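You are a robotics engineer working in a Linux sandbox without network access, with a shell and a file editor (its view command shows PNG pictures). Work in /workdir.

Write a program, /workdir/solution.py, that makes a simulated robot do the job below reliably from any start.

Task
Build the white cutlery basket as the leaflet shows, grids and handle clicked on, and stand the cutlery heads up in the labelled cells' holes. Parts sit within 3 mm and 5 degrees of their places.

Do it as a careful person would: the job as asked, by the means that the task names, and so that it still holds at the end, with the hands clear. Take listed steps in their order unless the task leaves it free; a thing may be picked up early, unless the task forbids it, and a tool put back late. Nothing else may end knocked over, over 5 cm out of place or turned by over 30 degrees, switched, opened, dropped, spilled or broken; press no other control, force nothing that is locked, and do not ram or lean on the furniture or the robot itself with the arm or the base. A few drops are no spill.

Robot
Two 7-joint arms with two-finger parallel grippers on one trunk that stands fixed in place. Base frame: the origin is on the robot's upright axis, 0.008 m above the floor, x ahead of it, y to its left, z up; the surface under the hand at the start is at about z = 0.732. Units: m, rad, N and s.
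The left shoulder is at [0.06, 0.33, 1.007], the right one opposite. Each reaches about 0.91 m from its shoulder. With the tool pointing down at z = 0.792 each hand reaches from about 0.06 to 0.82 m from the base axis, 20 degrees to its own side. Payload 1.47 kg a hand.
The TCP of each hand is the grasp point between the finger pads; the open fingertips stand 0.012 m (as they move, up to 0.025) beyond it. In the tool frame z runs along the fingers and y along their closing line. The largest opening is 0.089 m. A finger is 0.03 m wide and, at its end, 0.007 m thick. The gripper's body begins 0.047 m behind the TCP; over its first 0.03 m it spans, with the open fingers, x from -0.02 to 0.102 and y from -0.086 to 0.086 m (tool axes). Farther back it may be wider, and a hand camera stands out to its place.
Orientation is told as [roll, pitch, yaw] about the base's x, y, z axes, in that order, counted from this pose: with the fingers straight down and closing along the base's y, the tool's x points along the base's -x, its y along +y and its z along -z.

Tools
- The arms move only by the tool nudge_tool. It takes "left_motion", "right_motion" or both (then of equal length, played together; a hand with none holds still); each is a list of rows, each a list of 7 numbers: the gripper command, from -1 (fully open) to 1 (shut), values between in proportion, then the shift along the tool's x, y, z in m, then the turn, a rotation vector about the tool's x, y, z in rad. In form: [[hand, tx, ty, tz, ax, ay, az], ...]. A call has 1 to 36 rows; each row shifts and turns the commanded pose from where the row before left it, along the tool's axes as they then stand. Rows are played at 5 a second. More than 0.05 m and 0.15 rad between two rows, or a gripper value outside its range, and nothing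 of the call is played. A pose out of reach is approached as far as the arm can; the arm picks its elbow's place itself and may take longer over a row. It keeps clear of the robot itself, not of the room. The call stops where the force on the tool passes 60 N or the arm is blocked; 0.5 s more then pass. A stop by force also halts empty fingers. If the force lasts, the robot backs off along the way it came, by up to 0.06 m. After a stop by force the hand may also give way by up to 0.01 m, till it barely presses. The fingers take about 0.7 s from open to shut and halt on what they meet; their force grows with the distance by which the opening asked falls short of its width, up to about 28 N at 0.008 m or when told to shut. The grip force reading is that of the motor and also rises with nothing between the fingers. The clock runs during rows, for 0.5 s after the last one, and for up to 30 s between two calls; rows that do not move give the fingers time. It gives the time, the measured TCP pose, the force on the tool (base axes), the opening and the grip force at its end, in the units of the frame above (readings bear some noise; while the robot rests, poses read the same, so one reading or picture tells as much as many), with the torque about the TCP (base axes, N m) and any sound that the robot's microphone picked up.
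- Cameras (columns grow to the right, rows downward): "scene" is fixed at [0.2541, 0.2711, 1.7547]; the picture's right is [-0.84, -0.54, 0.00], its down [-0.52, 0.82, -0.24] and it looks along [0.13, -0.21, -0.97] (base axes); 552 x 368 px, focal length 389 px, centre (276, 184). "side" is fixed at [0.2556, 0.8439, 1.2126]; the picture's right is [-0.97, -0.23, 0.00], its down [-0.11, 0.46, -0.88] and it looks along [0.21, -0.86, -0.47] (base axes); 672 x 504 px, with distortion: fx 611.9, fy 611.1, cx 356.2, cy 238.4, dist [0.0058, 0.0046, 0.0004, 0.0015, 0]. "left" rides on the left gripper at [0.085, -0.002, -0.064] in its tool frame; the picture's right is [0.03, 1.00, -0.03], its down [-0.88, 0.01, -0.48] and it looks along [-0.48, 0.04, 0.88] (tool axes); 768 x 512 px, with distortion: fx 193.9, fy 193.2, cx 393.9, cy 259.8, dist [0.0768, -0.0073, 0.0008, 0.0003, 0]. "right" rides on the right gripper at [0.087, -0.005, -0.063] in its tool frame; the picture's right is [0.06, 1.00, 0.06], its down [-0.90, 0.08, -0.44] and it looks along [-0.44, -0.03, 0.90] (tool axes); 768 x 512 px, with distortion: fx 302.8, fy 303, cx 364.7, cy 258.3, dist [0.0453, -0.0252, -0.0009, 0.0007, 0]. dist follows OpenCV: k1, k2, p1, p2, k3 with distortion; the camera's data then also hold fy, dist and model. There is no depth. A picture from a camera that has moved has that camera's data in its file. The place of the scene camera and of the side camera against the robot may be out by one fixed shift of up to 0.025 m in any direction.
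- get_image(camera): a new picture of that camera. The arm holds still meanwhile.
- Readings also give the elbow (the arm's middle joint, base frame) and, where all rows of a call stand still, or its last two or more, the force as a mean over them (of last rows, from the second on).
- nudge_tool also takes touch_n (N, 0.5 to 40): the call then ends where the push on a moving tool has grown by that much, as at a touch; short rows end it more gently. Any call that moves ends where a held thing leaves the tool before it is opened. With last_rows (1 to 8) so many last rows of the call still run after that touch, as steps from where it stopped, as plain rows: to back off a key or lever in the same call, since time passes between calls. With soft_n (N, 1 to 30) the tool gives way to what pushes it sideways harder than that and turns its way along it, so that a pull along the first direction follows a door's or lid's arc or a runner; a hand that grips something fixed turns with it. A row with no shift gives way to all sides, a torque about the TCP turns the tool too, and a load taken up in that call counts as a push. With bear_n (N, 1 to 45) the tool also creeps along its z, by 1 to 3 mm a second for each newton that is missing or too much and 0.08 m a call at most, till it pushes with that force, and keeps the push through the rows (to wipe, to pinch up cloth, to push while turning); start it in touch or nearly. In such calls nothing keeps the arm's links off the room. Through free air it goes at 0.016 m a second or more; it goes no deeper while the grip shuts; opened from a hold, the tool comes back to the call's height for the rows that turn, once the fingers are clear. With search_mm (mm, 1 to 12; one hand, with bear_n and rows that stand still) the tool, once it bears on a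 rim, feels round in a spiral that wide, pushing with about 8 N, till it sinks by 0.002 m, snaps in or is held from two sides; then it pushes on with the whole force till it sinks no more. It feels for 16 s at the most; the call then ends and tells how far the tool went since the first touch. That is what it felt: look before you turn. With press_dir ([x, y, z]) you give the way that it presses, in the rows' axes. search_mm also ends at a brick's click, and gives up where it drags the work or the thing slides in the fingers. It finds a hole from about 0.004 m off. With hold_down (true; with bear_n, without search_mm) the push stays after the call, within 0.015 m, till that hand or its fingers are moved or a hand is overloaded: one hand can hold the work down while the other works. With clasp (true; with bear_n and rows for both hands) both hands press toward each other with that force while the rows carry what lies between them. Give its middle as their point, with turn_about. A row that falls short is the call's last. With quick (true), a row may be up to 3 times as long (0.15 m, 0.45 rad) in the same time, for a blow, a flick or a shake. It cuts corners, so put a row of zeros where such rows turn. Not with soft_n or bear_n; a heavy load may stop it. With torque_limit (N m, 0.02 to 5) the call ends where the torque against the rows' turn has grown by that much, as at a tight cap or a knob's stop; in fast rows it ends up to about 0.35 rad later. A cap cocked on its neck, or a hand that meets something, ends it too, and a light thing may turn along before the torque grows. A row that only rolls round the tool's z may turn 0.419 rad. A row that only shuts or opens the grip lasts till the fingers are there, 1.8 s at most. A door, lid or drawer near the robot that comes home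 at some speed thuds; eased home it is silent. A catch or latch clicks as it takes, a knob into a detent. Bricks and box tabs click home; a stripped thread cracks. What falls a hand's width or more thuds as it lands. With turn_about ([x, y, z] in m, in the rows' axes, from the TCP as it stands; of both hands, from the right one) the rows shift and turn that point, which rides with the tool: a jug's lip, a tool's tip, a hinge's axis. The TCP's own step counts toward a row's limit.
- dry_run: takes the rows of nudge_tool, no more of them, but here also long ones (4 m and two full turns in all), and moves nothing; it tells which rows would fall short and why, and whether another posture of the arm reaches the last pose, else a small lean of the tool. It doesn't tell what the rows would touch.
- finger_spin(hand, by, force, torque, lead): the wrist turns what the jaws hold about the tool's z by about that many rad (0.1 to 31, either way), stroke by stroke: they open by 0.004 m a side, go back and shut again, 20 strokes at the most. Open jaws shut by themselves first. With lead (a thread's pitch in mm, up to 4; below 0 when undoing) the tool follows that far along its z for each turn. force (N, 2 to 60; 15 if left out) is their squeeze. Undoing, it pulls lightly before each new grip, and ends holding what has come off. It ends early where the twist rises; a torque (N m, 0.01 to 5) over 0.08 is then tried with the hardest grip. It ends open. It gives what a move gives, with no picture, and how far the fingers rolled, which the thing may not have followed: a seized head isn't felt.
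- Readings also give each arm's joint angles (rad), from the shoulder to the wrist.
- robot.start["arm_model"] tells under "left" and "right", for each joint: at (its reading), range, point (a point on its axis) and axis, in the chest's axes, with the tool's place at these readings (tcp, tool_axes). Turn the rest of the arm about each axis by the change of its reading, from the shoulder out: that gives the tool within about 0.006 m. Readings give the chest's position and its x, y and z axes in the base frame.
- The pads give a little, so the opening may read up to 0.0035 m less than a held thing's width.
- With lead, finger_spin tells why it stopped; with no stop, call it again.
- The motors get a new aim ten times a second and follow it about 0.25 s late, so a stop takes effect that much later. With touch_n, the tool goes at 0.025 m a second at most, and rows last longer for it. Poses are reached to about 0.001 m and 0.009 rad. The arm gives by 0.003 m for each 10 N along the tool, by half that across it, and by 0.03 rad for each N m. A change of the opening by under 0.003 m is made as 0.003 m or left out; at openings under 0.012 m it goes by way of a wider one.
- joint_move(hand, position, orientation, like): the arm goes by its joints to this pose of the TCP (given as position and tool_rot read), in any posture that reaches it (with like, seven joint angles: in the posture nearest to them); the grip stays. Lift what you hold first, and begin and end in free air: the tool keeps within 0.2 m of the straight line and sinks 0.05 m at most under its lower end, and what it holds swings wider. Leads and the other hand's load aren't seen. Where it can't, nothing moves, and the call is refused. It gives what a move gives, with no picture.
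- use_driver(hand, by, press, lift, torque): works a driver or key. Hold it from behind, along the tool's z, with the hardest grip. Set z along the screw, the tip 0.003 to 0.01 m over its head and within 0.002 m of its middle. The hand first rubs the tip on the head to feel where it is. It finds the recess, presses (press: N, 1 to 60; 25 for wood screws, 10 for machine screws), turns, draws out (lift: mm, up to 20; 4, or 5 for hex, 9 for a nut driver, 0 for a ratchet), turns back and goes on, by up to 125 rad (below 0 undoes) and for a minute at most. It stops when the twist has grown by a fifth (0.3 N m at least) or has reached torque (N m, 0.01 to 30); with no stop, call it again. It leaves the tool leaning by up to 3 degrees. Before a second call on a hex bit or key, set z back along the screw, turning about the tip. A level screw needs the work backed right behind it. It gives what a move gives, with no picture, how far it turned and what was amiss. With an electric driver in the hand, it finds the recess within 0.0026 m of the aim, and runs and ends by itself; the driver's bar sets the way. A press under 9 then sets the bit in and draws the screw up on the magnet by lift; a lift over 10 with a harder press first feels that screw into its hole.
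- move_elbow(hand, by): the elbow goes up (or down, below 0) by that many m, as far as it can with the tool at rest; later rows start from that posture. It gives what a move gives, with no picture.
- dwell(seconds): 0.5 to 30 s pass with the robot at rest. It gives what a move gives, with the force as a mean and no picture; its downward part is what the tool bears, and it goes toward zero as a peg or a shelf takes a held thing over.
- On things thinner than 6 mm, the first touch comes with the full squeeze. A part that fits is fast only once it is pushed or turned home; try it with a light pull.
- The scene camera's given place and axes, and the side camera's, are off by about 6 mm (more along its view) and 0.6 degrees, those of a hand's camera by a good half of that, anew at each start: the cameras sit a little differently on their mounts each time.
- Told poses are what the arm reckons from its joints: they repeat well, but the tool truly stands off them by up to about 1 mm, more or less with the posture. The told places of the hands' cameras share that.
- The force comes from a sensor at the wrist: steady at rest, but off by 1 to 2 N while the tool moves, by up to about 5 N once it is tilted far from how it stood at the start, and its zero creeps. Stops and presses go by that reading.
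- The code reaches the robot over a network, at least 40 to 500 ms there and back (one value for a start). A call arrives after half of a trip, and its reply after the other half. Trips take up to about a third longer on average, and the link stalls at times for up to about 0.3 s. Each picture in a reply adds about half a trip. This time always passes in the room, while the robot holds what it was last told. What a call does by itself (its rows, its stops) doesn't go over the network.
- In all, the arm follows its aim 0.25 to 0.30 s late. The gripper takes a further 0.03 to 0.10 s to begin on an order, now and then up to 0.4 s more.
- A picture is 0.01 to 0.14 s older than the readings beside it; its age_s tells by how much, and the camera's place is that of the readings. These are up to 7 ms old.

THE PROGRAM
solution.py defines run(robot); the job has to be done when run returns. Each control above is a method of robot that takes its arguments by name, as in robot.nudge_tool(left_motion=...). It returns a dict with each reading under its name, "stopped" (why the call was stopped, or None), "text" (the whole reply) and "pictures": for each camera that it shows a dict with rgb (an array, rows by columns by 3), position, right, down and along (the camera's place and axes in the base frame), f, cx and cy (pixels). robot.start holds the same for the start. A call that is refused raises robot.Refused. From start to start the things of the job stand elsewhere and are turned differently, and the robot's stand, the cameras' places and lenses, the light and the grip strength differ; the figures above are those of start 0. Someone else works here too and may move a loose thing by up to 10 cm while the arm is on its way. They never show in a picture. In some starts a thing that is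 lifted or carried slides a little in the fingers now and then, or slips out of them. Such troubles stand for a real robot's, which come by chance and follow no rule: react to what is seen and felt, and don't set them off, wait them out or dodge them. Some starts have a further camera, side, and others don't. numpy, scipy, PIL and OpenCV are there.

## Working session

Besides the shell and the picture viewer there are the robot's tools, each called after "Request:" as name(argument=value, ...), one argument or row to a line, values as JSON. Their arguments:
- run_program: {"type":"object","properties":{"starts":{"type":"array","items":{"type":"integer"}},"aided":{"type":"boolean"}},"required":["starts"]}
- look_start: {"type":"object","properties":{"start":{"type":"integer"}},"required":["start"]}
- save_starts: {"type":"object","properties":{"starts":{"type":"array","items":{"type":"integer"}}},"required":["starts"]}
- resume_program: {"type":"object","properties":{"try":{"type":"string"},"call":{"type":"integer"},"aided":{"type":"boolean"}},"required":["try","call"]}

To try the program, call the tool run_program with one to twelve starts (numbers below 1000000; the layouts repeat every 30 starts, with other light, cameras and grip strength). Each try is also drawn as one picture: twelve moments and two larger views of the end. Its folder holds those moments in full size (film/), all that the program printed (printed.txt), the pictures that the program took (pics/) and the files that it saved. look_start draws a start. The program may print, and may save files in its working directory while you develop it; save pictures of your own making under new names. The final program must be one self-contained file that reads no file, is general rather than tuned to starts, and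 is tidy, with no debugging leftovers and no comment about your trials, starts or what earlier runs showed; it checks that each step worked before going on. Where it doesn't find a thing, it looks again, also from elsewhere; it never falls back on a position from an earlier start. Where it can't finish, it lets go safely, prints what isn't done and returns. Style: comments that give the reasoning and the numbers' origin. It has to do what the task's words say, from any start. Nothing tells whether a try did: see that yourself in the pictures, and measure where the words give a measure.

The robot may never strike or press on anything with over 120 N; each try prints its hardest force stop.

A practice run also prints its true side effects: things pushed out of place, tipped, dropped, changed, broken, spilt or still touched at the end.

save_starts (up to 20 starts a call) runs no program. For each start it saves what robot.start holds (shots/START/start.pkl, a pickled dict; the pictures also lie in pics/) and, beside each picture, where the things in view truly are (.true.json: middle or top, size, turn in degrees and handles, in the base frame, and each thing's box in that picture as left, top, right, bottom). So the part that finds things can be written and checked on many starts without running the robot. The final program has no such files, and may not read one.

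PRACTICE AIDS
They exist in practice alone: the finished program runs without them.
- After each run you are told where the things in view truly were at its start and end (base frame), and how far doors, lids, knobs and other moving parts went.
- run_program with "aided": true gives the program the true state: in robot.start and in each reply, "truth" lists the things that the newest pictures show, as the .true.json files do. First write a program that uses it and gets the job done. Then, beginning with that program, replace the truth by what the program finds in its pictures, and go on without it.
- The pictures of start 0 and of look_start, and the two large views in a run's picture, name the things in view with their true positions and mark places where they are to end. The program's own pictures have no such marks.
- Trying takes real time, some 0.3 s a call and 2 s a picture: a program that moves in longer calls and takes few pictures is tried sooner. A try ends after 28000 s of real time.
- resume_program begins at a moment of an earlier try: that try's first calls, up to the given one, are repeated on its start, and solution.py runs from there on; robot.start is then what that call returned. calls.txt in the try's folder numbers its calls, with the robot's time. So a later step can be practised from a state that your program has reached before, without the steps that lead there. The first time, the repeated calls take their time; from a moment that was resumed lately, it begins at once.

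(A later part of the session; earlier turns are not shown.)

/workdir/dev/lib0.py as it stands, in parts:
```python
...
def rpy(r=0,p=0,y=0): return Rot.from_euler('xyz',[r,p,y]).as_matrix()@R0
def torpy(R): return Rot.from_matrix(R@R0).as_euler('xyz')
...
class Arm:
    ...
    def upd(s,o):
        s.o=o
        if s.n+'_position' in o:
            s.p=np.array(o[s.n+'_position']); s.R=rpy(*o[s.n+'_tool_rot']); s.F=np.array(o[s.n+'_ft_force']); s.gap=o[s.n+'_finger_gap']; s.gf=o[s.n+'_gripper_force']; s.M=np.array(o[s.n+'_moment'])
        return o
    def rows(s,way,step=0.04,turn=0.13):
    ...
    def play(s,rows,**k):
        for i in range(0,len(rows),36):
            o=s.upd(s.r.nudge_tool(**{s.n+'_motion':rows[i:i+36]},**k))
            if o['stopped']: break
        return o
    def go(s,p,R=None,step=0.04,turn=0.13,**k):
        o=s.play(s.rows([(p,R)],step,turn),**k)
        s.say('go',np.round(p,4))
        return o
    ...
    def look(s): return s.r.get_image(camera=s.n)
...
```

View /workdir/runs/003_start0/film.png

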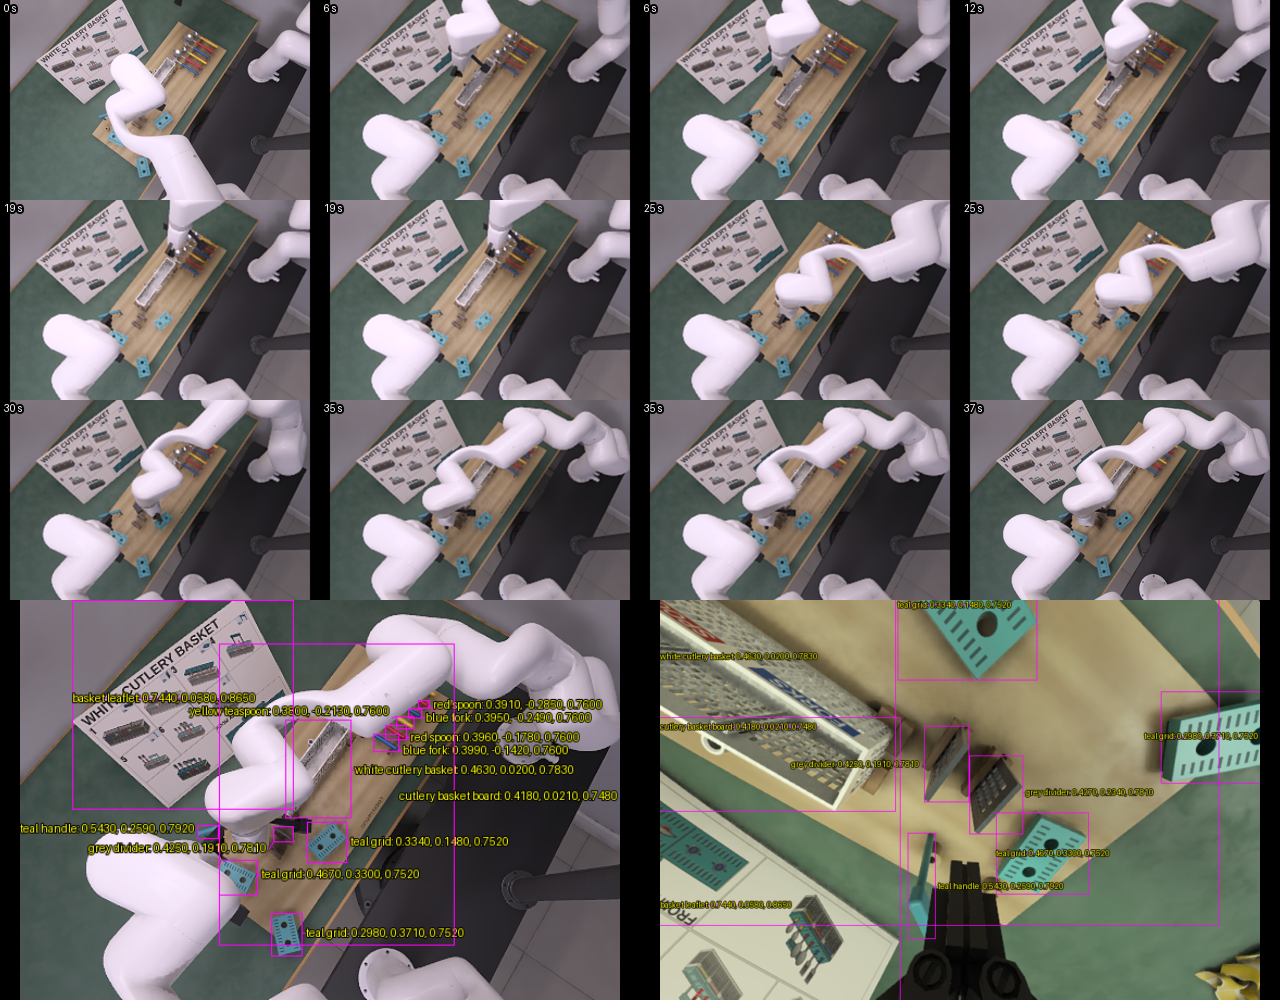

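```bash
cd /workdir; ls runs/003_start0/film; head -1 runs/003_start0/printed.txt | cut -c1-700; grep -n "taken" runs/003_start0/printed.txt | cut -c1-300;  sed -n 24p runs/003_start0/printed.txt | cut -c400-900; grep "forearm" runs/003_start0/printed.txt | cut -c150-900
```

```text
00_0s.png
01_6s.png
02_6s.png
03_12s.png
04_19s.png
05_19s.png
06_25s.png
07_25s.png
08_30s.png
09_35s.png
10_35s.png
11_37s.png
[{'name': 'grey divider', 'centre': [0.427, 0.234, 0.781], 'size': [0.004, 0.044, 0.075], 'yaw': -92.0, 'tilt': 2, 'foot_top_z': [0.744, 0.819]}, {'name': 'grey divider', 'centre': [0.425, 0.191, 0.781], 'size': [0.004, 0.044, 0.075], 'yaw': -92.0, 'tilt': 2, 'foot_top_z': [0.744, 0.819]}, {'name': 'blue fork', 'centre': [0.399, -0.142, 0.76], 'size': [0.022, 0.011, 0.181], 'yaw': -92.0, 'tilt': 90, 'foot_top_z': [0.755, 0.766]}, {'name': 'blue fork', 'centre': [0.395, -0.249, 0.76], 'size': [0.022, 0.011, 0.181], 'yaw': -92.0, 'tilt': 90, 'foot_top_z': [0.755, 0.766]}, {'name': 'red spoon', 'centre': [0.391, -0.285, 0.76], 'size': [0.034, 0.011, 0.177], 'yaw': -92.0, 'tilt': 90, 'foot_top_z
23:taken dict_keys(['stopped', 'text', 'taken', 'truth', 'pictures']) 0.702373743057251

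in row 6 (right hand): the arm was blocked (forearm on something outside); the commanded pose is now the measured one {"right joints allow a turn about the tool's z of": [5.76, -1.047], 'the right forearm leant on something, up to 33 N': '', 'stops so far': 1, 'stopped in row 6 (right hand)': 'the arm was blocked (forearm on something outside); the commanded pose is now the measured one'}
opped in row 3 (right hand): the arm was blocked (forearm on something outside); the commanded pose is now the measured one {"right joints allow a turn about the tool's z of": [5.76, -1.047], 'the right forearm leant on something, up to 67 N': '', 'hardest press of base, trunk or arm so far': '67 N', 'stops so far': 2, 'stopped in row 3 (right hand)': 'the arm was blocked (forearm on something outside); the commanded pose is now the measured one'}
"right joints allow a turn about the tool's z of": [5.585, -1.222], 'the right forearm leant on something, up to 25 N': '', 'hardest press of base, trunk or arm so far': '67 N', 'stops so far': 2}
```

```bash
cd /workdir; cat > dev/mont.py <<'E'
import sys
from PIL import Image, ImageDraw
# mont.py out cols scale [crop=x0,y0,x1,y1] files...
out,cols,sc=sys.argv[1],int(sys.argv[2]),float(sys.argv[3]); fs=sys.argv[4:]
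crop=None
if fs[0].startswith('crop='): crop=tuple(map(int,fs[0][5:].split(','))); fs=fs[1:]
ims=[]
for f in fs:
    im=Image.open(f).convert('RGB')
    if crop: im=im.crop(crop)
    im=im.resize((int(im.width*sc),int(im.height*sc)),Image.LANCZOS)
    p=f.split('/'); ImageDraw.Draw(im).text((3,3),(p[1] if len(p)>2 else '')+' '+p[-1],fill=(255,0,255)); ims.append(im)
w=max(i.width for i in ims); h=max(i.height for i in ims)
M=Image.new('RGB',(w*cols,h*((len(ims)+cols-1)//cols)))
for i,im in enumerate(ims): M.paste(im,(w*(i%cols),h*(i//cols)))
M.save(out)
E
P=runs/003_start0/pics; python3 dev/mont.py v/a.png 2 1.25 $P/{005,007,009,011}_right.png;  python3 dev/mont.py v/b.png 2 1.25 $P/{018,022,026,028}_right.png
```

```text
(no output)
```

View /workdir/v/a.png

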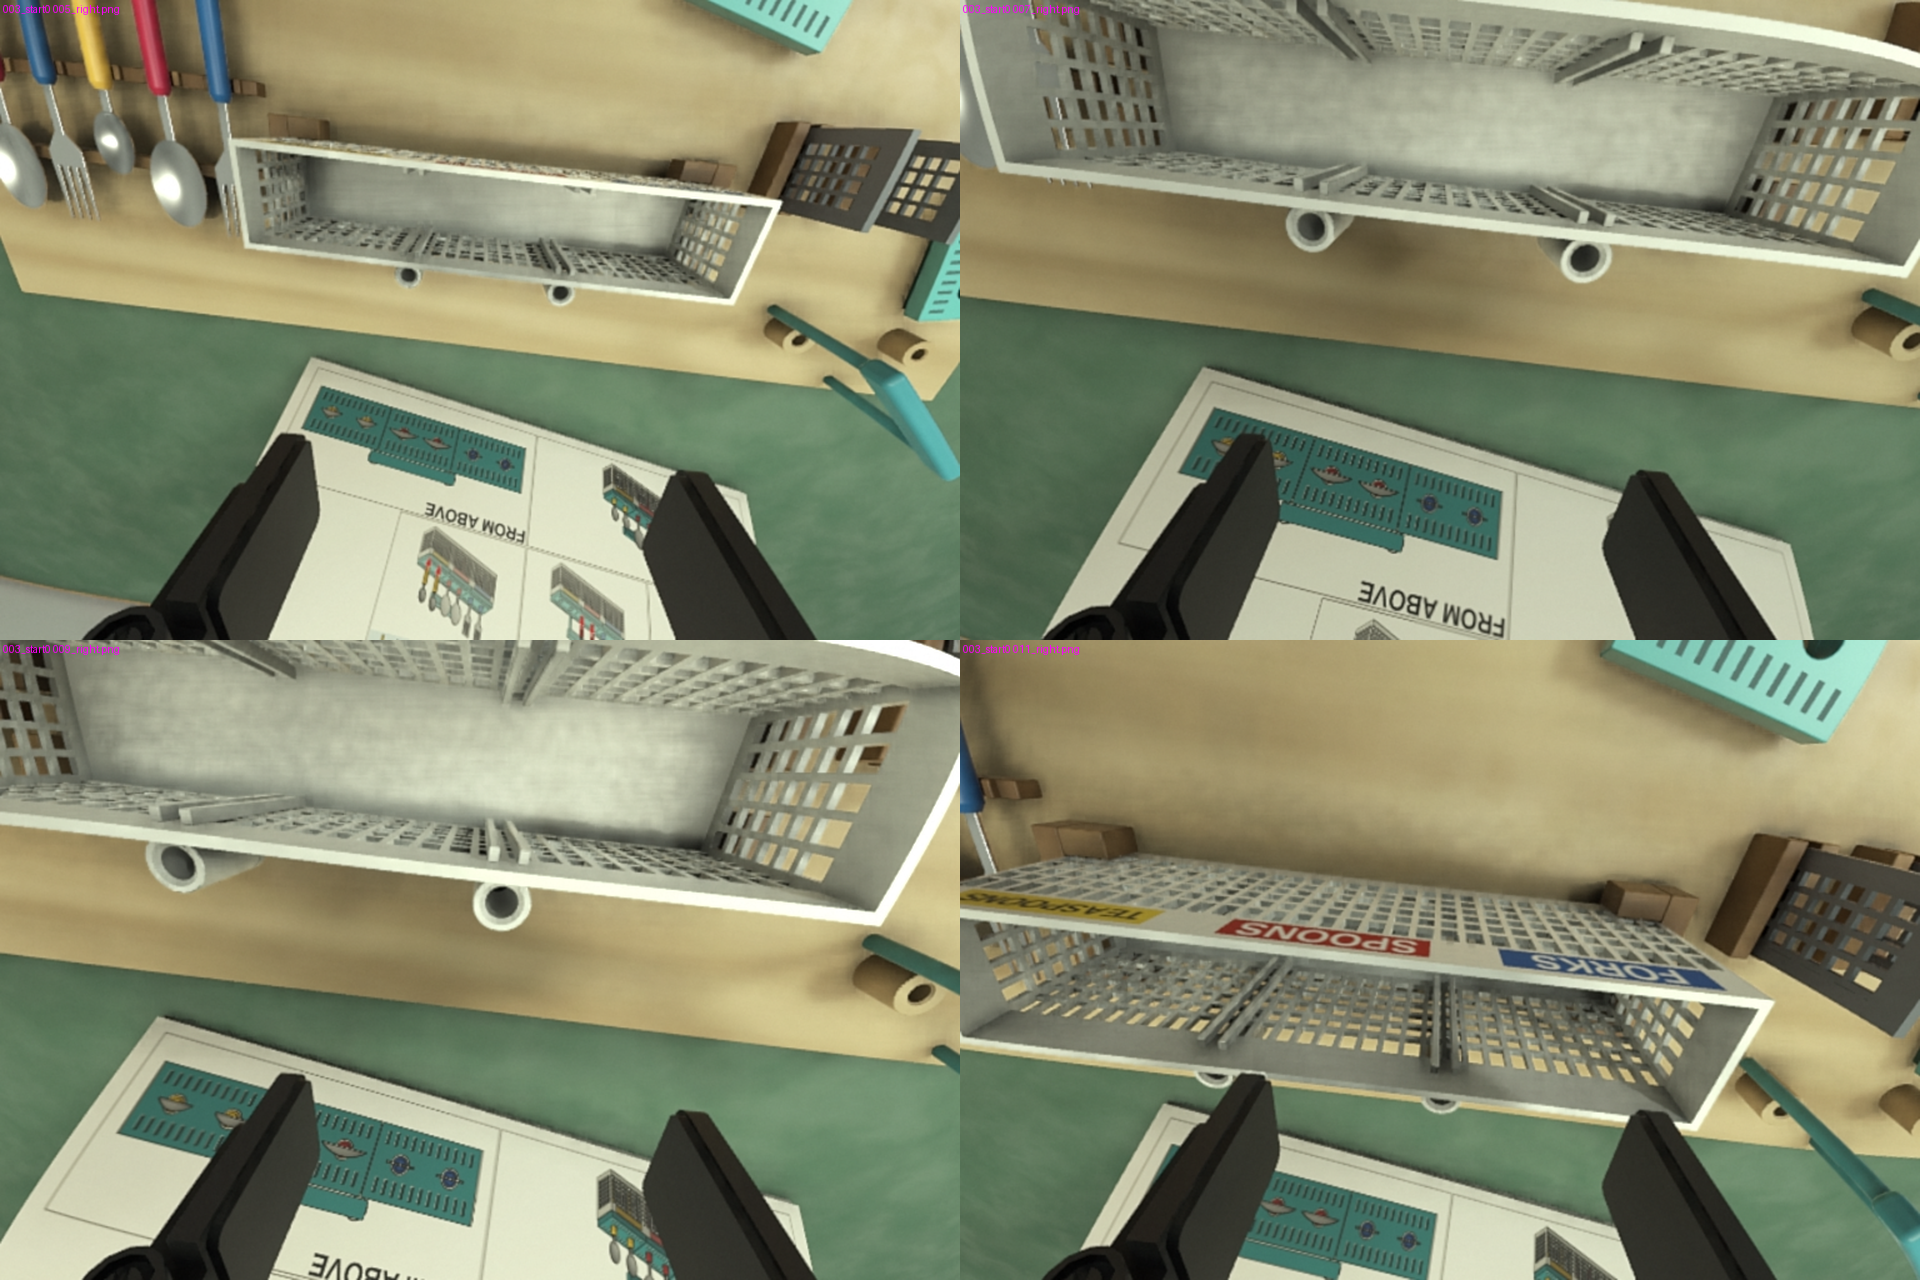

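View /workdir/v/b.png

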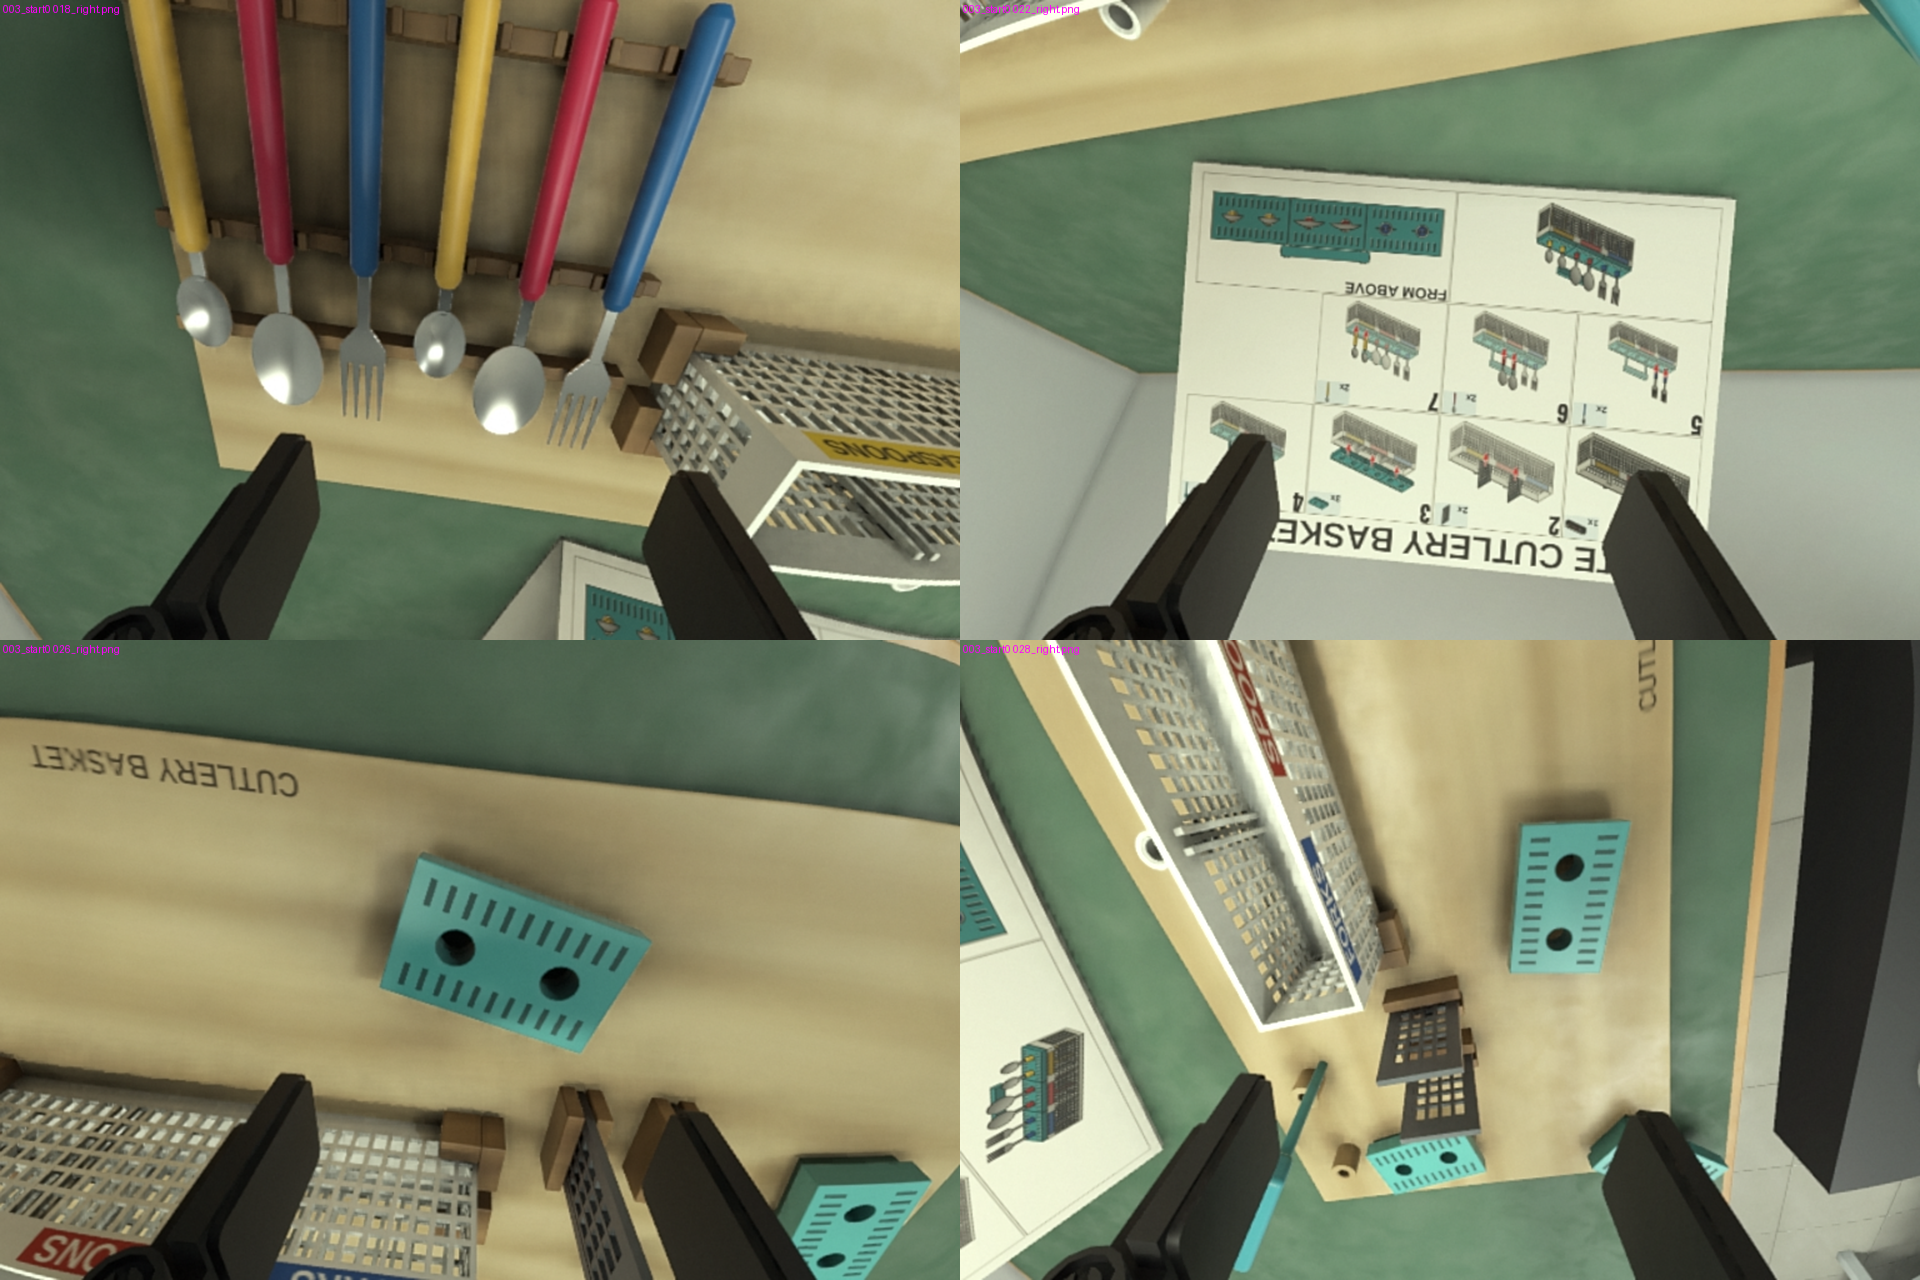

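Request:
save_starts(
  starts=[30,31,32,33,34,35,36,37,38,39,60,61,62,63,64,65,66,67,68,69],
)

```text
shots/30: start.pkl, pics/000_scene.true.json, pics/000_right.true.json, pics/000_left.true.json, pics/000_side.true.json
shots/31: start.pkl, pics/000_scene.true.json, pics/000_right.true.json, pics/000_left.true.json, pics/000_side.true.json
shots/32: start.pkl, pics/000_scene.true.json, pics/000_right.true.json, pics/000_left.true.json, pics/000_side.true.json
shots/33: start.pkl, pics/000_scene.true.json, pics/000_right.true.json, pics/000_left.true.json, pics/000_side.true.json
shots/34: start.pkl, pics/000_scene.true.json, pics/000_right.true.json, pics/000_left.true.json, pics/000_side.true.json
shots/35: start.pkl, pics/000_scene.true.json, pics/000_right.true.json, pics/000_left.true.json, pics/000_side.true.json
shots/36: start.pkl, pics/000_scene.true.json, pics/000_right.true.json, pics/000_left.true.json, pics/000_side.true.json
shots/37: start.pkl, pics/000_scene.true.json, pics/000_right.true.json, pics/000_left.true.json, pics/000_side.true.json
shots/38: start.pkl, pics/000_scene.true.json, pics/000_right.true.json, pics/000_left.true.json, pics/000_side.true.json
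shots/39: start.pkl, pics/000_scene.true.json, pics/000_right.true.json, pics/000_left.true.json, pics/000_side.true.json
shots/60: start.pkl, pics/000_scene.true.json, pics/000_right.true.json, pics/000_left.true.json, pics/000_side.true.json
shots/61: start.pkl, pics/000_scene.true.json, pics/000_right.true.json, pics/000_left.true.json, pics/000_side.true.json
shots/62: start.pkl, pics/000_scene.true.json, pics/000_right.true.json, pics/000_left.true.json, pics/000_side.true.json
shots/63: start.pkl, pics/000_scene.true.json, pics/000_right.true.json, pics/000_left.true.json, pics/000_side.true.json
shots/64: start.pkl, pics/000_scene.true.json, pics/000_right.true.json, pics/000_left.true.json, pics/000_side.true.json
shots/65: start.pkl, pics/000_scene.true.json, pics/000_right.true.json, pics/000_left.true.json, pics/000_side.true.json
shots/66: start.pkl, pics/000_scene.true.json, pics/000_right.true.json, pics/000_left.true.json, pics/000_side.true.json
shots/67: start.pkl, pics/000_scene.true.json, pics/000_right.true.json, pics/000_left.true.json, pics/000_side.true.json
shots/68: start.pkl, pics/000_scene.true.json, pics/000_right.true.json, pics/000_left.true.json, pics/000_side.true.json
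shots/69: start.pkl, pics/000_scene.true.json, pics/000_right.true.json, pics/000_left.true.json, pics/000_side.true.json
```

```bash
cd /workdir; cat > dump2.py <<'E'
import pickle,json,glob
import numpy as np
for s in list(range(40)):
    d=pickle.load(open(f'shots/{s}/start.pkl','rb'))
    print(s,np.round(d['left_joint angles'],1),np.round(d['right_joint angles'],1),np.round(d['left_tool_rot'],1),np.round(d['right_tool_rot'],1),len(d['pictures']),d['chest position'][2])
for s in [0,30,60,7,37,67]:
    T={}
    for f in glob.glob(f'shots/{s}/pics/*.true.json'):
        for t in json.load(open(f))['things']:
            T[(t['name'],tuple(t.get('centre',t.get('top',[]))))]=t
    print(s,[(k[0].split()[-1],k[1],T[k].get('yaw'),max(T[k].get('size',[0]))) for k in sorted(T) if 'spoon' not in k[0]])
E
python3 dump2.py
```

```text
0 [ 0.9 -0.2 -0.4  2.1 -0.1  1.2 -2.6] [ 1.7 -0.5 -1.3  1.9 -0.5  1.4 -2.7] [ 0.  0. -0.] [-0.  0.  0.] 4 1.0071
1 [ 1.3 -0.3 -0.9  2.  -0.2  1.3 -2.6] [ 1.5 -0.7 -1.   2.1 -0.6  1.5 -2.4] [0. 0. 0.] [0. 0. 0.] 4 1.0068
2 [ 1.  -0.5 -0.4  2.1 -0.2  1.5 -2.4] [ 1.2 -0.4 -0.7  2.2 -0.2  1.2 -2.5] [0. 0. 0.] [ 0.  0. -0.] 4 1.0068
3 [ 1.3 -0.5 -0.8  2.2 -0.3  1.3 -2.5] [ 1.1 -0.5 -0.7  2.2 -0.3  1.3 -2.5] [ 0.  0. -0.] [ 0.  0. -0.] 4 1.007
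4 [ 1.6 -0.4 -1.   2.  -0.4  1.4 -2.4] [-0.8 -0.6 -0.   2.4 -0.   1.4  2.4] [ 0.  0. -0.] [ 0. -0.  0.] 4 1.0069
5 [-0.6 -0.3 -0.1  1.9 -0.   1.5  2.4] [ 1.2 -0.2 -0.6  2.1 -0.2  1.3 -2.6] [0. 0. 0.] [ 0.  0. -0.] 4 1.007
6 [ 1.3 -0.4 -0.8  2.1 -0.3  1.3 -2.5] [ 1.1 -0.5 -0.4  2.  -0.2  1.6 -2.4] [ 0.  0. -0.] [0. 0. 0.] 4 1.0068
7 [ 0.9 -0.3 -0.4  2.1 -0.1  1.3 -2.6] [ 1.2 -0.3 -0.6  2.1 -0.2  1.3 -2.6] [-0. -0. -0.] [ 0. -0.  0.] 4 1.0071
8 [ 0.8 -0.3 -0.1  2.1 -0.   1.4 -2.5] [ 1.5 -0.9 -0.8  2.1 -0.6  1.7 -2.3] [ 0.  0. -0.] [0. 0. 0.] 4 1.0069
9 [-0.6 -0.2 -0.1  1.8 -0.   1.6  2.4] [-0.8 -0.6  0.   2.2  0.   1.6  2.4] [0. 0. 0.] [0. 0. 0.] 4 1.0071
10 [ 0.9 -0.2 -0.4  2.1 -0.1  1.3 -2.6] [ 1.1 -0.6 -0.7  2.2 -0.3  1.4 -2.5] [0. 0. 0.] [ 0.  0. -0.] 4 1.007
11 [ 0.6 -0.6 -0.3  2.1 -0.2  1.6 -2.8] [ 0.2  0.1  0.4  1.7 -0.   1.3 -2.5] [ 0. -0. -0.] [ 0.  0. -0.] 4 1.0069
12 [ 1.1 -0.5 -0.4  2.1 -0.2  1.5 -2.4] [ 1.1 -0.5 -0.4  2.1 -0.2  1.5 -2.4] [-0.  0.  0.] [0. 0. 0.] 4 1.0072
13 [ 0.5 -0.1  0.   2.   0.   1.2 -2.6] [ 1.5 -0.7 -0.8  2.  -0.5  1.7 -2.3] [0. 0. 0.] [ 0.  0. -0.] 4 1.0071
14 [ 0.8 -0.4 -0.2  2.1 -0.1  1.5 -2.5] [-0.7 -0.3 -0.1  2.1 -0.   1.3  2.3] [0. 0. 0.] [0. 0. 0.] 4 1.0072
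15 [ 1.1 -0.5 -0.4  2.  -0.2  1.6 -2.4] [ 1.1 -0.5 -0.4  2.1 -0.2  1.5 -2.4] [0. 0. 0.] [0. 0. 0.] 4 1.0068
16 [ 0.9 -0.3 -0.2  2.  -0.1  1.4 -2.5] [ 1.6 -0.7 -0.9  2.  -0.5  1.6 -2.3] [0. 0. 0.] [ 0. -0.  0.] 4 1.007
17 [ 0.7 -0.2 -0.2  2.  -0.   1.4 -2.7] [ 1.6 -0.6 -1.2  2.  -0.6  1.4 -2.6] [ 0.  0. -0.] [-0. -0.  0.] 4 1.007
18 [-0.3  0.1 -0.4  1.7  0.1  1.3  2.4] [ 1.1 -0.4 -0.6  2.1 -0.2  1.4 -2.6] [0. 0. 0.] [-0.  0.  0.] 4 1.0069
19 [ 0.9 -0.3 -0.4  2.  -0.1  1.4 -2.6] [ 1.2 -0.3 -0.7  2.1 -0.2  1.3 -2.6] [-0.  0.  0.] [0. 0. 0.] 4 1.0069
20 [ 1.2 -0.6 -0.7  2.1 -0.3  1.5 -2.5] [-0.8 -0.6  0.1  2.2  0.   1.5  2.4] [0. 0. 0.] [0. 0. 0.] 4 1.007
21 [ 1.3 -0.5 -0.7  2.  -0.3  1.5 -2.5] [ 1.1 -0.4 -0.7  2.2 -0.3  1.3 -2.5] [0. 0. 0.] [0. 0. 0.] 4 1.0071
22 [ 0.8 -0.4 -0.2  2.  -0.1  1.5 -2.5] [ 1.2 -0.3 -0.7  2.2 -0.2  1.3 -2.6] [0. 0. 0.] [0. 0. 0.] 4 1.007
23 [ 1.6 -0.7 -0.9  2.1 -0.6  1.6 -2.3] [ 0.8 -0.2 -0.3  2.  -0.   1.3 -2.6] [0. 0. 0.] [0. 0. 0.] 4 1.007
24 [ 0.8 -0.4 -0.2  2.1 -0.1  1.4 -2.5] [ 1.  -0.4 -0.3  2.  -0.1  1.5 -2.4] [0. 0. 0.] [0. 0. 0.] 4 1.0073
25 [ 0.9 -0.4 -0.5  2.2 -0.2  1.3 -2.6] [ 1.2 -0.2 -0.7  2.  -0.2  1.3 -2.5] [0. 0. 0.] [ 0. -0.  0.] 4 1.0069
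26 [ 1.  -0.4 -0.3  2.1 -0.1  1.5 -2.4] [ 1.6 -0.7 -0.9  2.1 -0.5  1.6 -2.3] [0. 0. 0.] [-0. -0.  0.] 4 1.007
27 [ 0.8 -0.4 -0.2  2.  -0.1  1.6 -2.5] [ 1.1 -0.5 -0.6  2.1 -0.3  1.5 -2.5] [-0.  0.  0.] [-0.  0.  0.] 4 1.0069
28 [ 0.8 -0.4 -0.2  2.  -0.1  1.5 -2.5] [ 1.2 -0.4 -0.7  2.2 -0.2  1.3 -2.6] [0. 0. 0.] [0. 0. 0.] 4 1.0068
29 [ 0.4 -0.1  0.1  1.9  0.   1.3 -2.6] [ 1.1 -0.6 -0.7  2.2 -0.3  1.4 -2.5] [0. 0. 0.] [0. 0. 0.] 4 1.007
30 [ 1.3 -0.5 -0.7  2.1 -0.3  1.4 -2.5] [ 1.6 -0.7 -0.9  2.  -0.5  1.5 -2.3] [0. 0. 0.] [ 0. -0.  0.] 4 1.0071
31 [ 1.3 -0.4 -0.8  2.  -0.3  1.5 -2.6] [ 1.1 -0.3 -0.6  2.  -0.2  1.4 -2.6] [0. 0. 0.] [0. 0. 0.] 4 1.0069
32 [ 1.2 -0.5 -0.7  2.1 -0.3  1.5 -2.5] [ 1.1 -0.4 -0.4  2.1 -0.2  1.5 -2.4] [0. 0. 0.] [ 0.  0. -0.] 4 1.0069
33 [ 1.3 -0.4 -0.8  2.2 -0.3  1.3 -2.5] [ 1.1 -0.5 -0.7  2.2 -0.3  1.3 -2.5] [ 0. -0. -0.] [ 0.  0. -0.] 4 1.0069
34 [ 1.3 -0.4 -0.7  2.1 -0.3  1.4 -2.5] [-0.7 -0.6 -0.1  2.2 -0.   1.5  2.4] [0. 0. 0.] [0. 0. 0.] 4 1.0069
35 [-0.7 -0.3 -0.1  2.2 -0.   1.2  2.4] [ 1.  -0.5 -0.4  2.  -0.2  1.6 -2.4] [-0.  0.  0.] [ 0.  0. -0.] 4 1.0072
36 [ 1.3 -0.5 -0.7  2.1 -0.3  1.4 -2.5] [ 1.1 -0.4 -0.7  2.2 -0.3  1.3 -2.5] [0. 0. 0.] [ 0.  0. -0.] 4 1.007
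37 [ 1.3 -0.5 -0.8  2.2 -0.3  1.3 -2.5] [ 1.1 -0.5 -0.4  2.1 -0.2  1.5 -2.4] [0. 0. 0.] [ 0. -0.  0.] 4 1.0069
38 [ 0.6 -0.2  0.   1.8  0.   1.5 -2.5] [ 1.1 -0.5 -0.6  2.2 -0.3  1.4 -2.5] [0. 0. 0.] [0. 0. 0.] 4 1.007
39 [ 0.7 -0.1 -0.2  2.  -0.   1.3 -2.6] [ 1.5 -0.7 -0.9  2.  -0.5  1.6 -2.4] [0. 0. 0.] [ 0.  0. -0.] 4 1.0072
0 [('leaflet', (0.744, 0.058, 0.865), -105.0, 0.42), ('fork', (0.395, -0.249, 0.76), -92.0, 0.181), ('fork', (0.399, -0.142, 0.76), -92.0, 0.181), ('board', (0.418, 0.021, 0.748), -92.0, 0.732), ('divider', (0.425, 0.191, 0.781), -92.0, 0.075), ('divider', (0.427, 0.234, 0.781), -92.0, 0.075), ('grid', (0.298, 0.371, 0.752), 136.0, 0.082), ('grid', (0.334, 0.148, 0.752), 74.0, 0.082), ('grid', (0.467, 0.33, 0.752), 8.0, 0.082), ('handle', (0.543, 0.259, 0.792), 50.0, 0.097), ('basket', (0.463, 0.02, 0.783), -92.0, 0.251)]
30 [('leaflet', (0.744, 0.058, 0.865), -105.0, 0.42), ('fork', (0.395, -0.249, 0.76), -92.0, 0.181), ('fork', (0.399, -0.142, 0.76), -92.0, 0.181), ('board', (0.418, 0.021, 0.748), -92.0, 0.732), ('divider', (0.425, 0.191, 0.781), -92.0, 0.075), ('divider', (0.427, 0.234, 0.781), -92.0, 0.075), ('grid', (0.298, 0.372, 0.752), 137.0, 0.082), ('grid', (0.334, 0.148, 0.752), 74.0, 0.082), ('grid', (0.467, 0.33, 0.752), 8.0, 0.082), ('handle', (0.543, 0.259, 0.792), 50.0, 0.097), ('basket', (0.463, 0.02, 0.783), -92.0, 0.251)]
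60 [('fork', (0.395, -0.249, 0.76), -92.0, 0.181), ('fork', (0.399, -0.142, 0.76), -92.0, 0.181), ('board', (0.418, 0.021, 0.748), -92.0, 0.732), ('divider', (0.425, 0.191, 0.781), -92.0, 0.075), ('divider', (0.427, 0.233, 0.781), -92.0, 0.075), ('grid', (0.298, 0.372, 0.752), 137.0, 0.082), ('grid', (0.334, 0.148, 0.752), 74.0, 0.082), ('grid', (0.467, 0.329, 0.752), 8.0, 0.082), ('handle', (0.543, 0.259, 0.792), 50.0, 0.097), ('basket', (0.463, 0.02, 0.783), -92.0, 0.251)]
7 [('fork', (0.477, -0.244, 0.773), -94.0, 0.179), ('fork', (0.485, -0.139, 0.773), -94.0, 0.179), ('board', (0.51, 0.022, 0.762), -94.0, 0.722), ('divider', (0.523, 0.189, 0.794), -94.0, 0.074), ('divider', (0.529, 0.217, 0.794), -98.0, 0.074), ('grid', (0.413, 0.253, 0.765), 106.0, 0.081), ('grid', (0.422, 0.407, 0.762), 103.0, 0.081), ('grid', (0.552, 0.316, 0.765), 66.0, 0.081), ('handle', (0.622, 0.27, 0.805), -134.0, 0.095), ('basket', (0.554, 0.018, 0.796), -94.0, 0.247)]
37 [('fork', (0.477, -0.244, 0.773), -94.0, 0.179), ('fork', (0.485, -0.139, 0.773), -94.0, 0.179), ('board', (0.51, 0.022, 0.762), -94.0, 0.722), ('divider', (0.523, 0.189, 0.794), -94.0, 0.074), ('divider', (0.528, 0.215, 0.794), -97.0, 0.074), ('grid', (0.413, 0.253, 0.765), 106.0, 0.081), ('grid', (0.422, 0.407, 0.762), 103.0, 0.081), ('grid', (0.552, 0.316, 0.765), 66.0, 0.081), ('handle', (0.622, 0.27, 0.805), -134.0, 0.095), ('basket', (0.554, 0.018, 0.796), -94.0, 0.247)]
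67 [('fork', (0.477, -0.244, 0.773), -94.0, 0.179), ('fork', (0.485, -0.139, 0.773), -94.0, 0.179), ('board', (0.51, 0.022, 0.762), -94.0, 0.722), ('divider', (0.523, 0.189, 0.794), -94.0, 0.074), ('divider', (0.529, 0.217, 0.794), -98.0, 0.074), ('grid', (0.413, 0.253, 0.765), 106.0, 0.081), ('grid', (0.422, 0.407, 0.762), 103.0, 0.081), ('grid', (0.552, 0.316, 0.765), 66.0, 0.081), ('handle', (0.622, 0.27, 0.805), -134.0, 0.095), ('basket', (0.554, 0.018, 0.796), -94.0, 0.247)]
```

```bash
cd /workdir; cat >> dev/lib0.py <<'E'
def fk(m,q):
    R=np.eye(3);t=np.zeros(3)
    for a,p,d in zip(m['axis'],m['point'],np.array(q)-m['at']):
        Q=Rot.from_rotvec(np.array(a)/np.linalg.norm(a)*d).as_matrix(); p=np.array(p)
        t=t+R@(p-Q@p); R=R@Q
    return R@m['tcp']+t+[0,0,1.007], R@np.array(m['tool_axes']).T
def ik(m,p,R,q0):
    from scipy.optimize import least_squares
    def f(q):
        a,A=fk(m,q); return np.r_[(a-p)*10,Rot.from_matrix(A@R.T).as_rotvec()*3,0.1*q[2],0.01*(q-q0)]
    return least_squares(f,q0).x
def jm(A,p,R,q0=None):
    m=A.r.start['arm_model'][A.n]
    q=ik(m,np.array(p),R,np.array([0,-0.3,0,2.1,0,1.2,0.]) if q0 is None else q0)
    A.upd(A.r.joint_move(hand=A.n,position=[float(x) for x in p],orientation=[float(x) for x in torpy(R)],like=[float(x) for x in q]))
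    print('like',q.round(2)); A.say('jm')
def say(s,*a):
    o=s.o
    print(s.n,*a,'t',o['clock'],'p',s.p,'rpy',o[s.n+'_tool_rot'],'F',s.F,'gap',s.gap,'q',np.round(o[s.n+'_joint angles'],2),'el',np.round(o[s.n+'_elbow'],2),o['stopped'],{k:v for k,v in o.items() if not k.startswith(('left','right','chest')) and k not in('text','pictures','truth','clock','stopped','arm_model')})
Arm.say=say
E
cat > dev/e2.py <<'E'
def tool(yaw,lean=0.):
    return rpy(0,0,np.pi+yaw)@Rot.from_rotvec([0,lean,0]).as_matrix()
def view(A,tgt,dist,yaw,lean,pic=True):
    R=tool(yaw,lean); al=R@np.array([-0.30,0,0.954])
    p=np.array(tgt)-al*dist-R@np.array([0.086,0,-0.064])
    A.play(A.rows([(p,R)])+[[A.g,0,0,0,0,0,0]]*3); A.say('view',p.round(4),torpy(R).round(3))
    if pic: snap(A)
LOG=[]
def snap(A):
    o=A.look(); LOG.append(dict(hand=A.n,p=A.p,R=A.R,gap=A.gap,pic=o['pictures'][A.n],truth=o.get('truth')))
def run(robot):
    L=Arm(robot,'left'); Rr=Arm(robot,'right')
    jm(L,[0.48,0.33,1.12],tool(0,0.3)); jm(Rr,[0.48,-0.2,1.12],tool(0,0.3))
    for A in (L,Rr):
        A.play([[A.g,0,0,0,0,0,0]]*2); A.say('still'); snap(A)
    o=robot.get_image(camera='scene'); LOG.append(dict(hand='scene',pic=o['pictures']['scene'],truth=o['truth']))
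    T=[t for l in LOG for t in l['truth']]
    b=[t for t in T if t['name']=='white cutlery basket'][0]; c=np.array(b['centre']); c[2]=b['foot_top_z'][1]; y=np.radians(b['yaw']+90)
    B=Rot.from_rotvec([0,0,y]).as_matrix()
    view(Rr,c,0.22,y,0.3); view(Rr,c,0.22,y+1.3,0.1); view(Rr,c,0.22,y-1.3,0.1); view(Rr,c,0.24,y,0.9)
    view(Rr,c+B@[-0.09,-0.25,-0.06],0.25,y,0.3)
    Rr.go([0.42,-0.25,1.1],tool(0,0.3))
    view(L,c,0.22,y,0.3); view(L,c,0.22,y+1.3,0.1); view(L,c,0.22,y-1.3,0.1); view(L,c,0.24,y,0.9)
    view(L,c+B@[-0.07,0.26,-0.07],0.33,y,0.3)
    view(L,c+B@[-0.05,0.2,-0.04],0.24,y+np.pi/2,-0.3)
    for i in range(4):
        L.play([[L.g,0.0002,0,0,0.001,0,0]]); L.say('small')
    pickle.dump(LOG,open('log.pkl','wb'))
E
cat dev/lib0.py dev/e2.py > solution.py
```

```text
(no output)
```

Request:
run_program(
  starts=[0,9],
  aided=true,
)

```text
start 0: the program ran to its end; ended at 56 s after 34 calls; force stops 0; side effects: none; picture: runs/005_start0/film.png
truly, at the start (base frame, m): grey divider middle [0.427, 0.234, 0.781], turned -92.0 degrees; grey divider middle [0.425, 0.191, 0.781], turned -92.0 degrees; blue fork middle [0.399, -0.142, 0.76], turned -92.0 degrees; blue fork middle [0.395, -0.249, 0.76], turned -92.0 degrees; red spoon middle [0.391, -0.285, 0.76], turned -92.0 degrees; red spoon middle [0.396, -0.178, 0.76], turned -92.0 degrees; yellow teaspoon middle [0.38, -0.213, 0.76], turned -92.0 degrees; yellow teaspoon middle [0.375, -0.32, 0.76], turned -92.0 degrees; teal grid middle [0.298, 0.371, 0.752], turned 136.0 degrees; teal grid middle [0.334, 0.148, 0.752], turned 74.0 degrees; teal grid middle [0.467, 0.33, 0.752], turned 8.0 degrees; teal handle middle [0.543, 0.259, 0.792], turned 50.0 degrees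; white cutlery basket middle [0.463, 0.02, 0.783], turned -92.0 degrees; cutlery basket board middle [0.418, 0.021, 0.748], turned -92.0 degrees; basket leaflet middle [0.744, 0.058, 0.865], turned -105.0 degrees
truly, at the end (base frame, m): grey divider middle [0.427, 0.234, 0.781], turned -92.0 degrees; grey divider middle [0.425, 0.191, 0.781], turned -92.0 degrees; blue fork middle [0.399, -0.142, 0.76], turned -92.0 degrees; blue fork middle [0.395, -0.249, 0.76], turned -92.0 degrees; red spoon middle [0.391, -0.285, 0.76], turned -92.0 degrees; red spoon middle [0.396, -0.178, 0.76], turned -92.0 degrees; yellow teaspoon middle [0.38, -0.213, 0.76], turned -92.0 degrees; yellow teaspoon middle [0.375, -0.32, 0.76], turned -92.0 degrees; teal grid middle [0.298, 0.371, 0.752], turned 136.0 degrees; teal grid middle [0.334, 0.148, 0.752], turned 74.0 degrees; teal grid middle [0.467, 0.33, 0.752], turned 8.0 degrees; teal handle middle [0.543, 0.259, 0.792], turned 50.0 degrees; white cutlery basket middle [0.463, 0.02, 0.783], turned -92.0 degrees; cutlery basket board middle [0.418, 0.021, 0.748], turned -92.0 degrees; basket leaflet middle [0.744, 0.058, 0.865], turned -105.0 degrees
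 {'hardest press of base, trunk or arm so far': '35 N', 'stops so far': 1}
left view [ 0.4526 -0.0129  0.9662] [ 0.     0.1   -1.876] t 37.0 p [ 0.4529 -0.0129  0.966 ] rpy [-0.002, 0.098, -1.88] F [-0.1  0.   0.3] gap 0.0887 q [ 0.18  0.25  0.64  1.78 -0.25  1.22  2.16] el [0.17 0.28 1.28] None {'hardest press of base, trunk or arm so far': '35 N', 'stops so far': 1}
left view [0.4549 0.0535 0.9662] [-0.     0.1    1.807] t 42.2 p [0.4547 0.0532 0.9666] rpy [0.0, 0.105, 1.812] F [0.1 0.1 0.2] gap 0.0887 q [-0.05 -0.01  0.64  2.08  0.09  1.   -0.8 ] el [0.1 0.3 1.3] None {'hardest press of base, trunk or arm so far': '35 N', 'stops so far': 1}
left view [0.3252 0.0248 0.9146] [0.    0.9   3.107] t 46.0 p [0.3255 0.0257 0.9142] rpy [-0.009, 0.901, 3.093] F [0.2 0.  0.3] gap 0.0887 q [-0.13 -1.09  1.5   2.77  0.71  0.32  0.73] el [-0.19  0.24  1.14] None {'hardest press of base, trunk or arm so far': '35 N', 'stops so far': 1}
left view [0.3405 0.2844 0.9965] [0.    0.3   3.107] t 48.6 p [0.3395 0.2852 0.9959] rpy [0.004, 0.298, 3.112] F [ 0.  -0.1  0.1] gap 0.0887 q [-0.18 -1.02  0.3   2.77  0.3   1.08 -0.12] el [-0.16  0.27  1.2 ] None {'hardest press of base, trunk or arm so far': '35 N', 'stops so far': 1}
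left view [0.4212 0.257  0.9447] [ 0.    -0.3   -1.606] t 52.5 p [0.4217 0.2566 0.9456] rpy [0.002, -0.295, -1.608] F [ 0.1 -0.2  0.3] gap 0.0887 q [-0.63 -0.39  0.61  2.43  0.57  1.14  1.2 ] el [0.02 0.26 1.29] None {'hardest press of base, trunk or arm so far': '35 N', 'stops so far': 1}
left small t 53.4 p [0.4216 0.2566 0.9456] rpy [0.002, -0.295, -1.608] F [ 0.1 -0.2  0.2] gap 0.0887 q [-0.63 -0.39  0.61  2.43  0.57  1.14  1.2 ] el [0.02 0.26 1.29] None {'hardest press of base, trunk or arm so far': '35 N', 'stops so far': 1}
left small t 54.2 p [0.4217 0.2566 0.9456] rpy [0.002, -0.295, -1.608] F [0.  0.  0.1] gap 0.0887 q [-0.63 -0.39  0.61  2.43  0.57  1.14  1.2 ] el [0.02 0.26 1.29] None {'hardest press of base, trunk or arm so far': '35 N', 'stops so far': 1}
left small t 55.0 p [0.4212 0.2577 0.9445] rpy [0.002, -0.295, -1.608] F [-0.2 -0.1  0.3] gap 0.0887 q [-0.63 -0.39  0.61  2.43  0.57  1.13  1.2 ] el [0.02 0.26 1.29] None {'hardest press of base, trunk or arm so far': '35 N', 'stops so far': 1}
left small t 55.8 p [0.4212 0.2576 0.9446] rpy [0.002, -0.295, -1.608] F [-0.1  0.2  0.2] gap 0.0887 q [-0.63 -0.39  0.61  2.43  0.57  1.13  1.2 ] el [0.02 0.26 1.29] None {'hardest press of base, trunk or arm so far': '35 N', 'stops so far': 1}

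start 9: the program crashed; ended at 10 s after 7 calls; force stops 0; side effects: none; picture: runs/005_start9/film.png
truly, at the start (base frame, m): grey divider middle [0.648, 0.264, 0.794], turned -64.0 degrees; grey divider middle [0.663, 0.242, 0.794], turned -79.0 degrees; blue fork middle [0.718, -0.106, 0.772], turned -79.0 degrees; blue fork middle [0.74, -0.217, 0.772], turned -79.0 degrees; red spoon middle [0.745, -0.254, 0.772], turned -79.0 degrees; red spoon middle [0.724, -0.144, 0.772], turned -79.0 degrees; yellow teaspoon middle [0.716, -0.184, 0.772], turned -79.0 degrees; yellow teaspoon middle [0.73, -0.296, 0.772], turned -79.0 degrees; teal grid middle [0.509, 0.426, 0.762], turned 167.0 degrees; teal grid middle [0.557, 0.081, 0.763], turned 107.0 degrees; teal grid middle [0.662, 0.437, 0.763], turned 152.0 degrees; teal handle middle [0.74, 0.378, 0.805], turned -120.0 degrees
truly, at the end (base frame, m): grey divider middle [0.648, 0.264, 0.794], turned -64.0 degrees; grey divider middle [0.663, 0.242, 0.794], turned -79.0 degrees; blue fork middle [0.718, -0.106, 0.772], turned -79.0 degrees; blue fork middle [0.74, -0.217, 0.772], turned -79.0 degrees; red spoon middle [0.745, -0.254, 0.772], turned -79.0 degrees; red spoon middle [0.724, -0.144, 0.772], turned -79.0 degrees; yellow teaspoon middle [0.716, -0.184, 0.772], turned -79.0 degrees; yellow teaspoon middle [0.73, -0.296, 0.772], turned -79.0 degrees; teal grid middle [0.509, 0.426, 0.762], turned 167.0 degrees; teal grid middle [0.557, 0.081, 0.763], turned 107.0 degrees; teal grid middle [0.662, 0.437, 0.763], turned 152.0 degrees; teal handle middle [0.74, 0.378, 0.805], turned -120.0 degrees
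like [ 0.   -0.43  0.    2.11 -0.    1.16 -0.  ]
left jm t 3.6 p [0.4797 0.3297 1.1201] rpy [0.0, 0.302, 3.14] F [0.1 0.1 0.2] gap 0.0889 q [ 0.02 -0.43 -0.02  2.12 -0.01  1.16  0.01] el [-0.02  0.33  1.3 ] None {}
like [ 0.34 -0.35  0.01  2.05 -0.11  1.17  0.38]
right jm t 6.9 p [ 0.4801 -0.1994  1.12  ] rpy [0.003, 0.302, -3.141] F [0.  0.1 0.2] gap 0.0889 q [ 0.31 -0.35  0.03  2.05 -0.1   1.16  0.37] el [ 0.01 -0.34  1.3 ] None {}
left still t 8.0 p [0.4798 0.33   1.12  ] rpy [0.002, 0.3, -3.142] F [ 0.1 -0.2  0.1] gap 0.0889 q [ 0.02 -0.43 -0.02  2.12 -0.01  1.16  0.01] el [-0.02  0.33  1.3 ] None {}
right still t 9.2 p [ 0.48   -0.1997  1.12  ] rpy [0.003, 0.302, 3.14] F [0.1 0.  0.2] gap 0.0889 q [ 0.31 -0.35  0.03  2.05 -0.1   1.17  0.37] el [ 0.01 -0.34  1.3 ] None {}
Traceback (most recent call last):
  File "solution.py", line 79, in run
    b=[t for t in T if t['name']=='white cutlery basket'][0]; c=np.array(b['centre']); c[2]=b['foot_top_z'][1]; y=np.radians(b['yaw']+90)
      ~~~~~~~~~~~~~~~~~~~~~~~~~~~~~~~~~~~~~~~~~~~~~~~~~~~^^^
IndexError: list index out of range
```

```bash
cd /workdir; ls runs/*; df -h . | tail -1
```

```text
runs/003_start0:
calls.txt
film
film.png
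pics
printed.txt
solution.py

runs/005_start0:
calls.txt
film
film.png
log.pkl
pics
printed.txt
solution.py

runs/005_start9:
calls.txt
film
film.png
pics
printed.txt
solution.py
/dev/vda        252G  1.8G   80G   3% /
```

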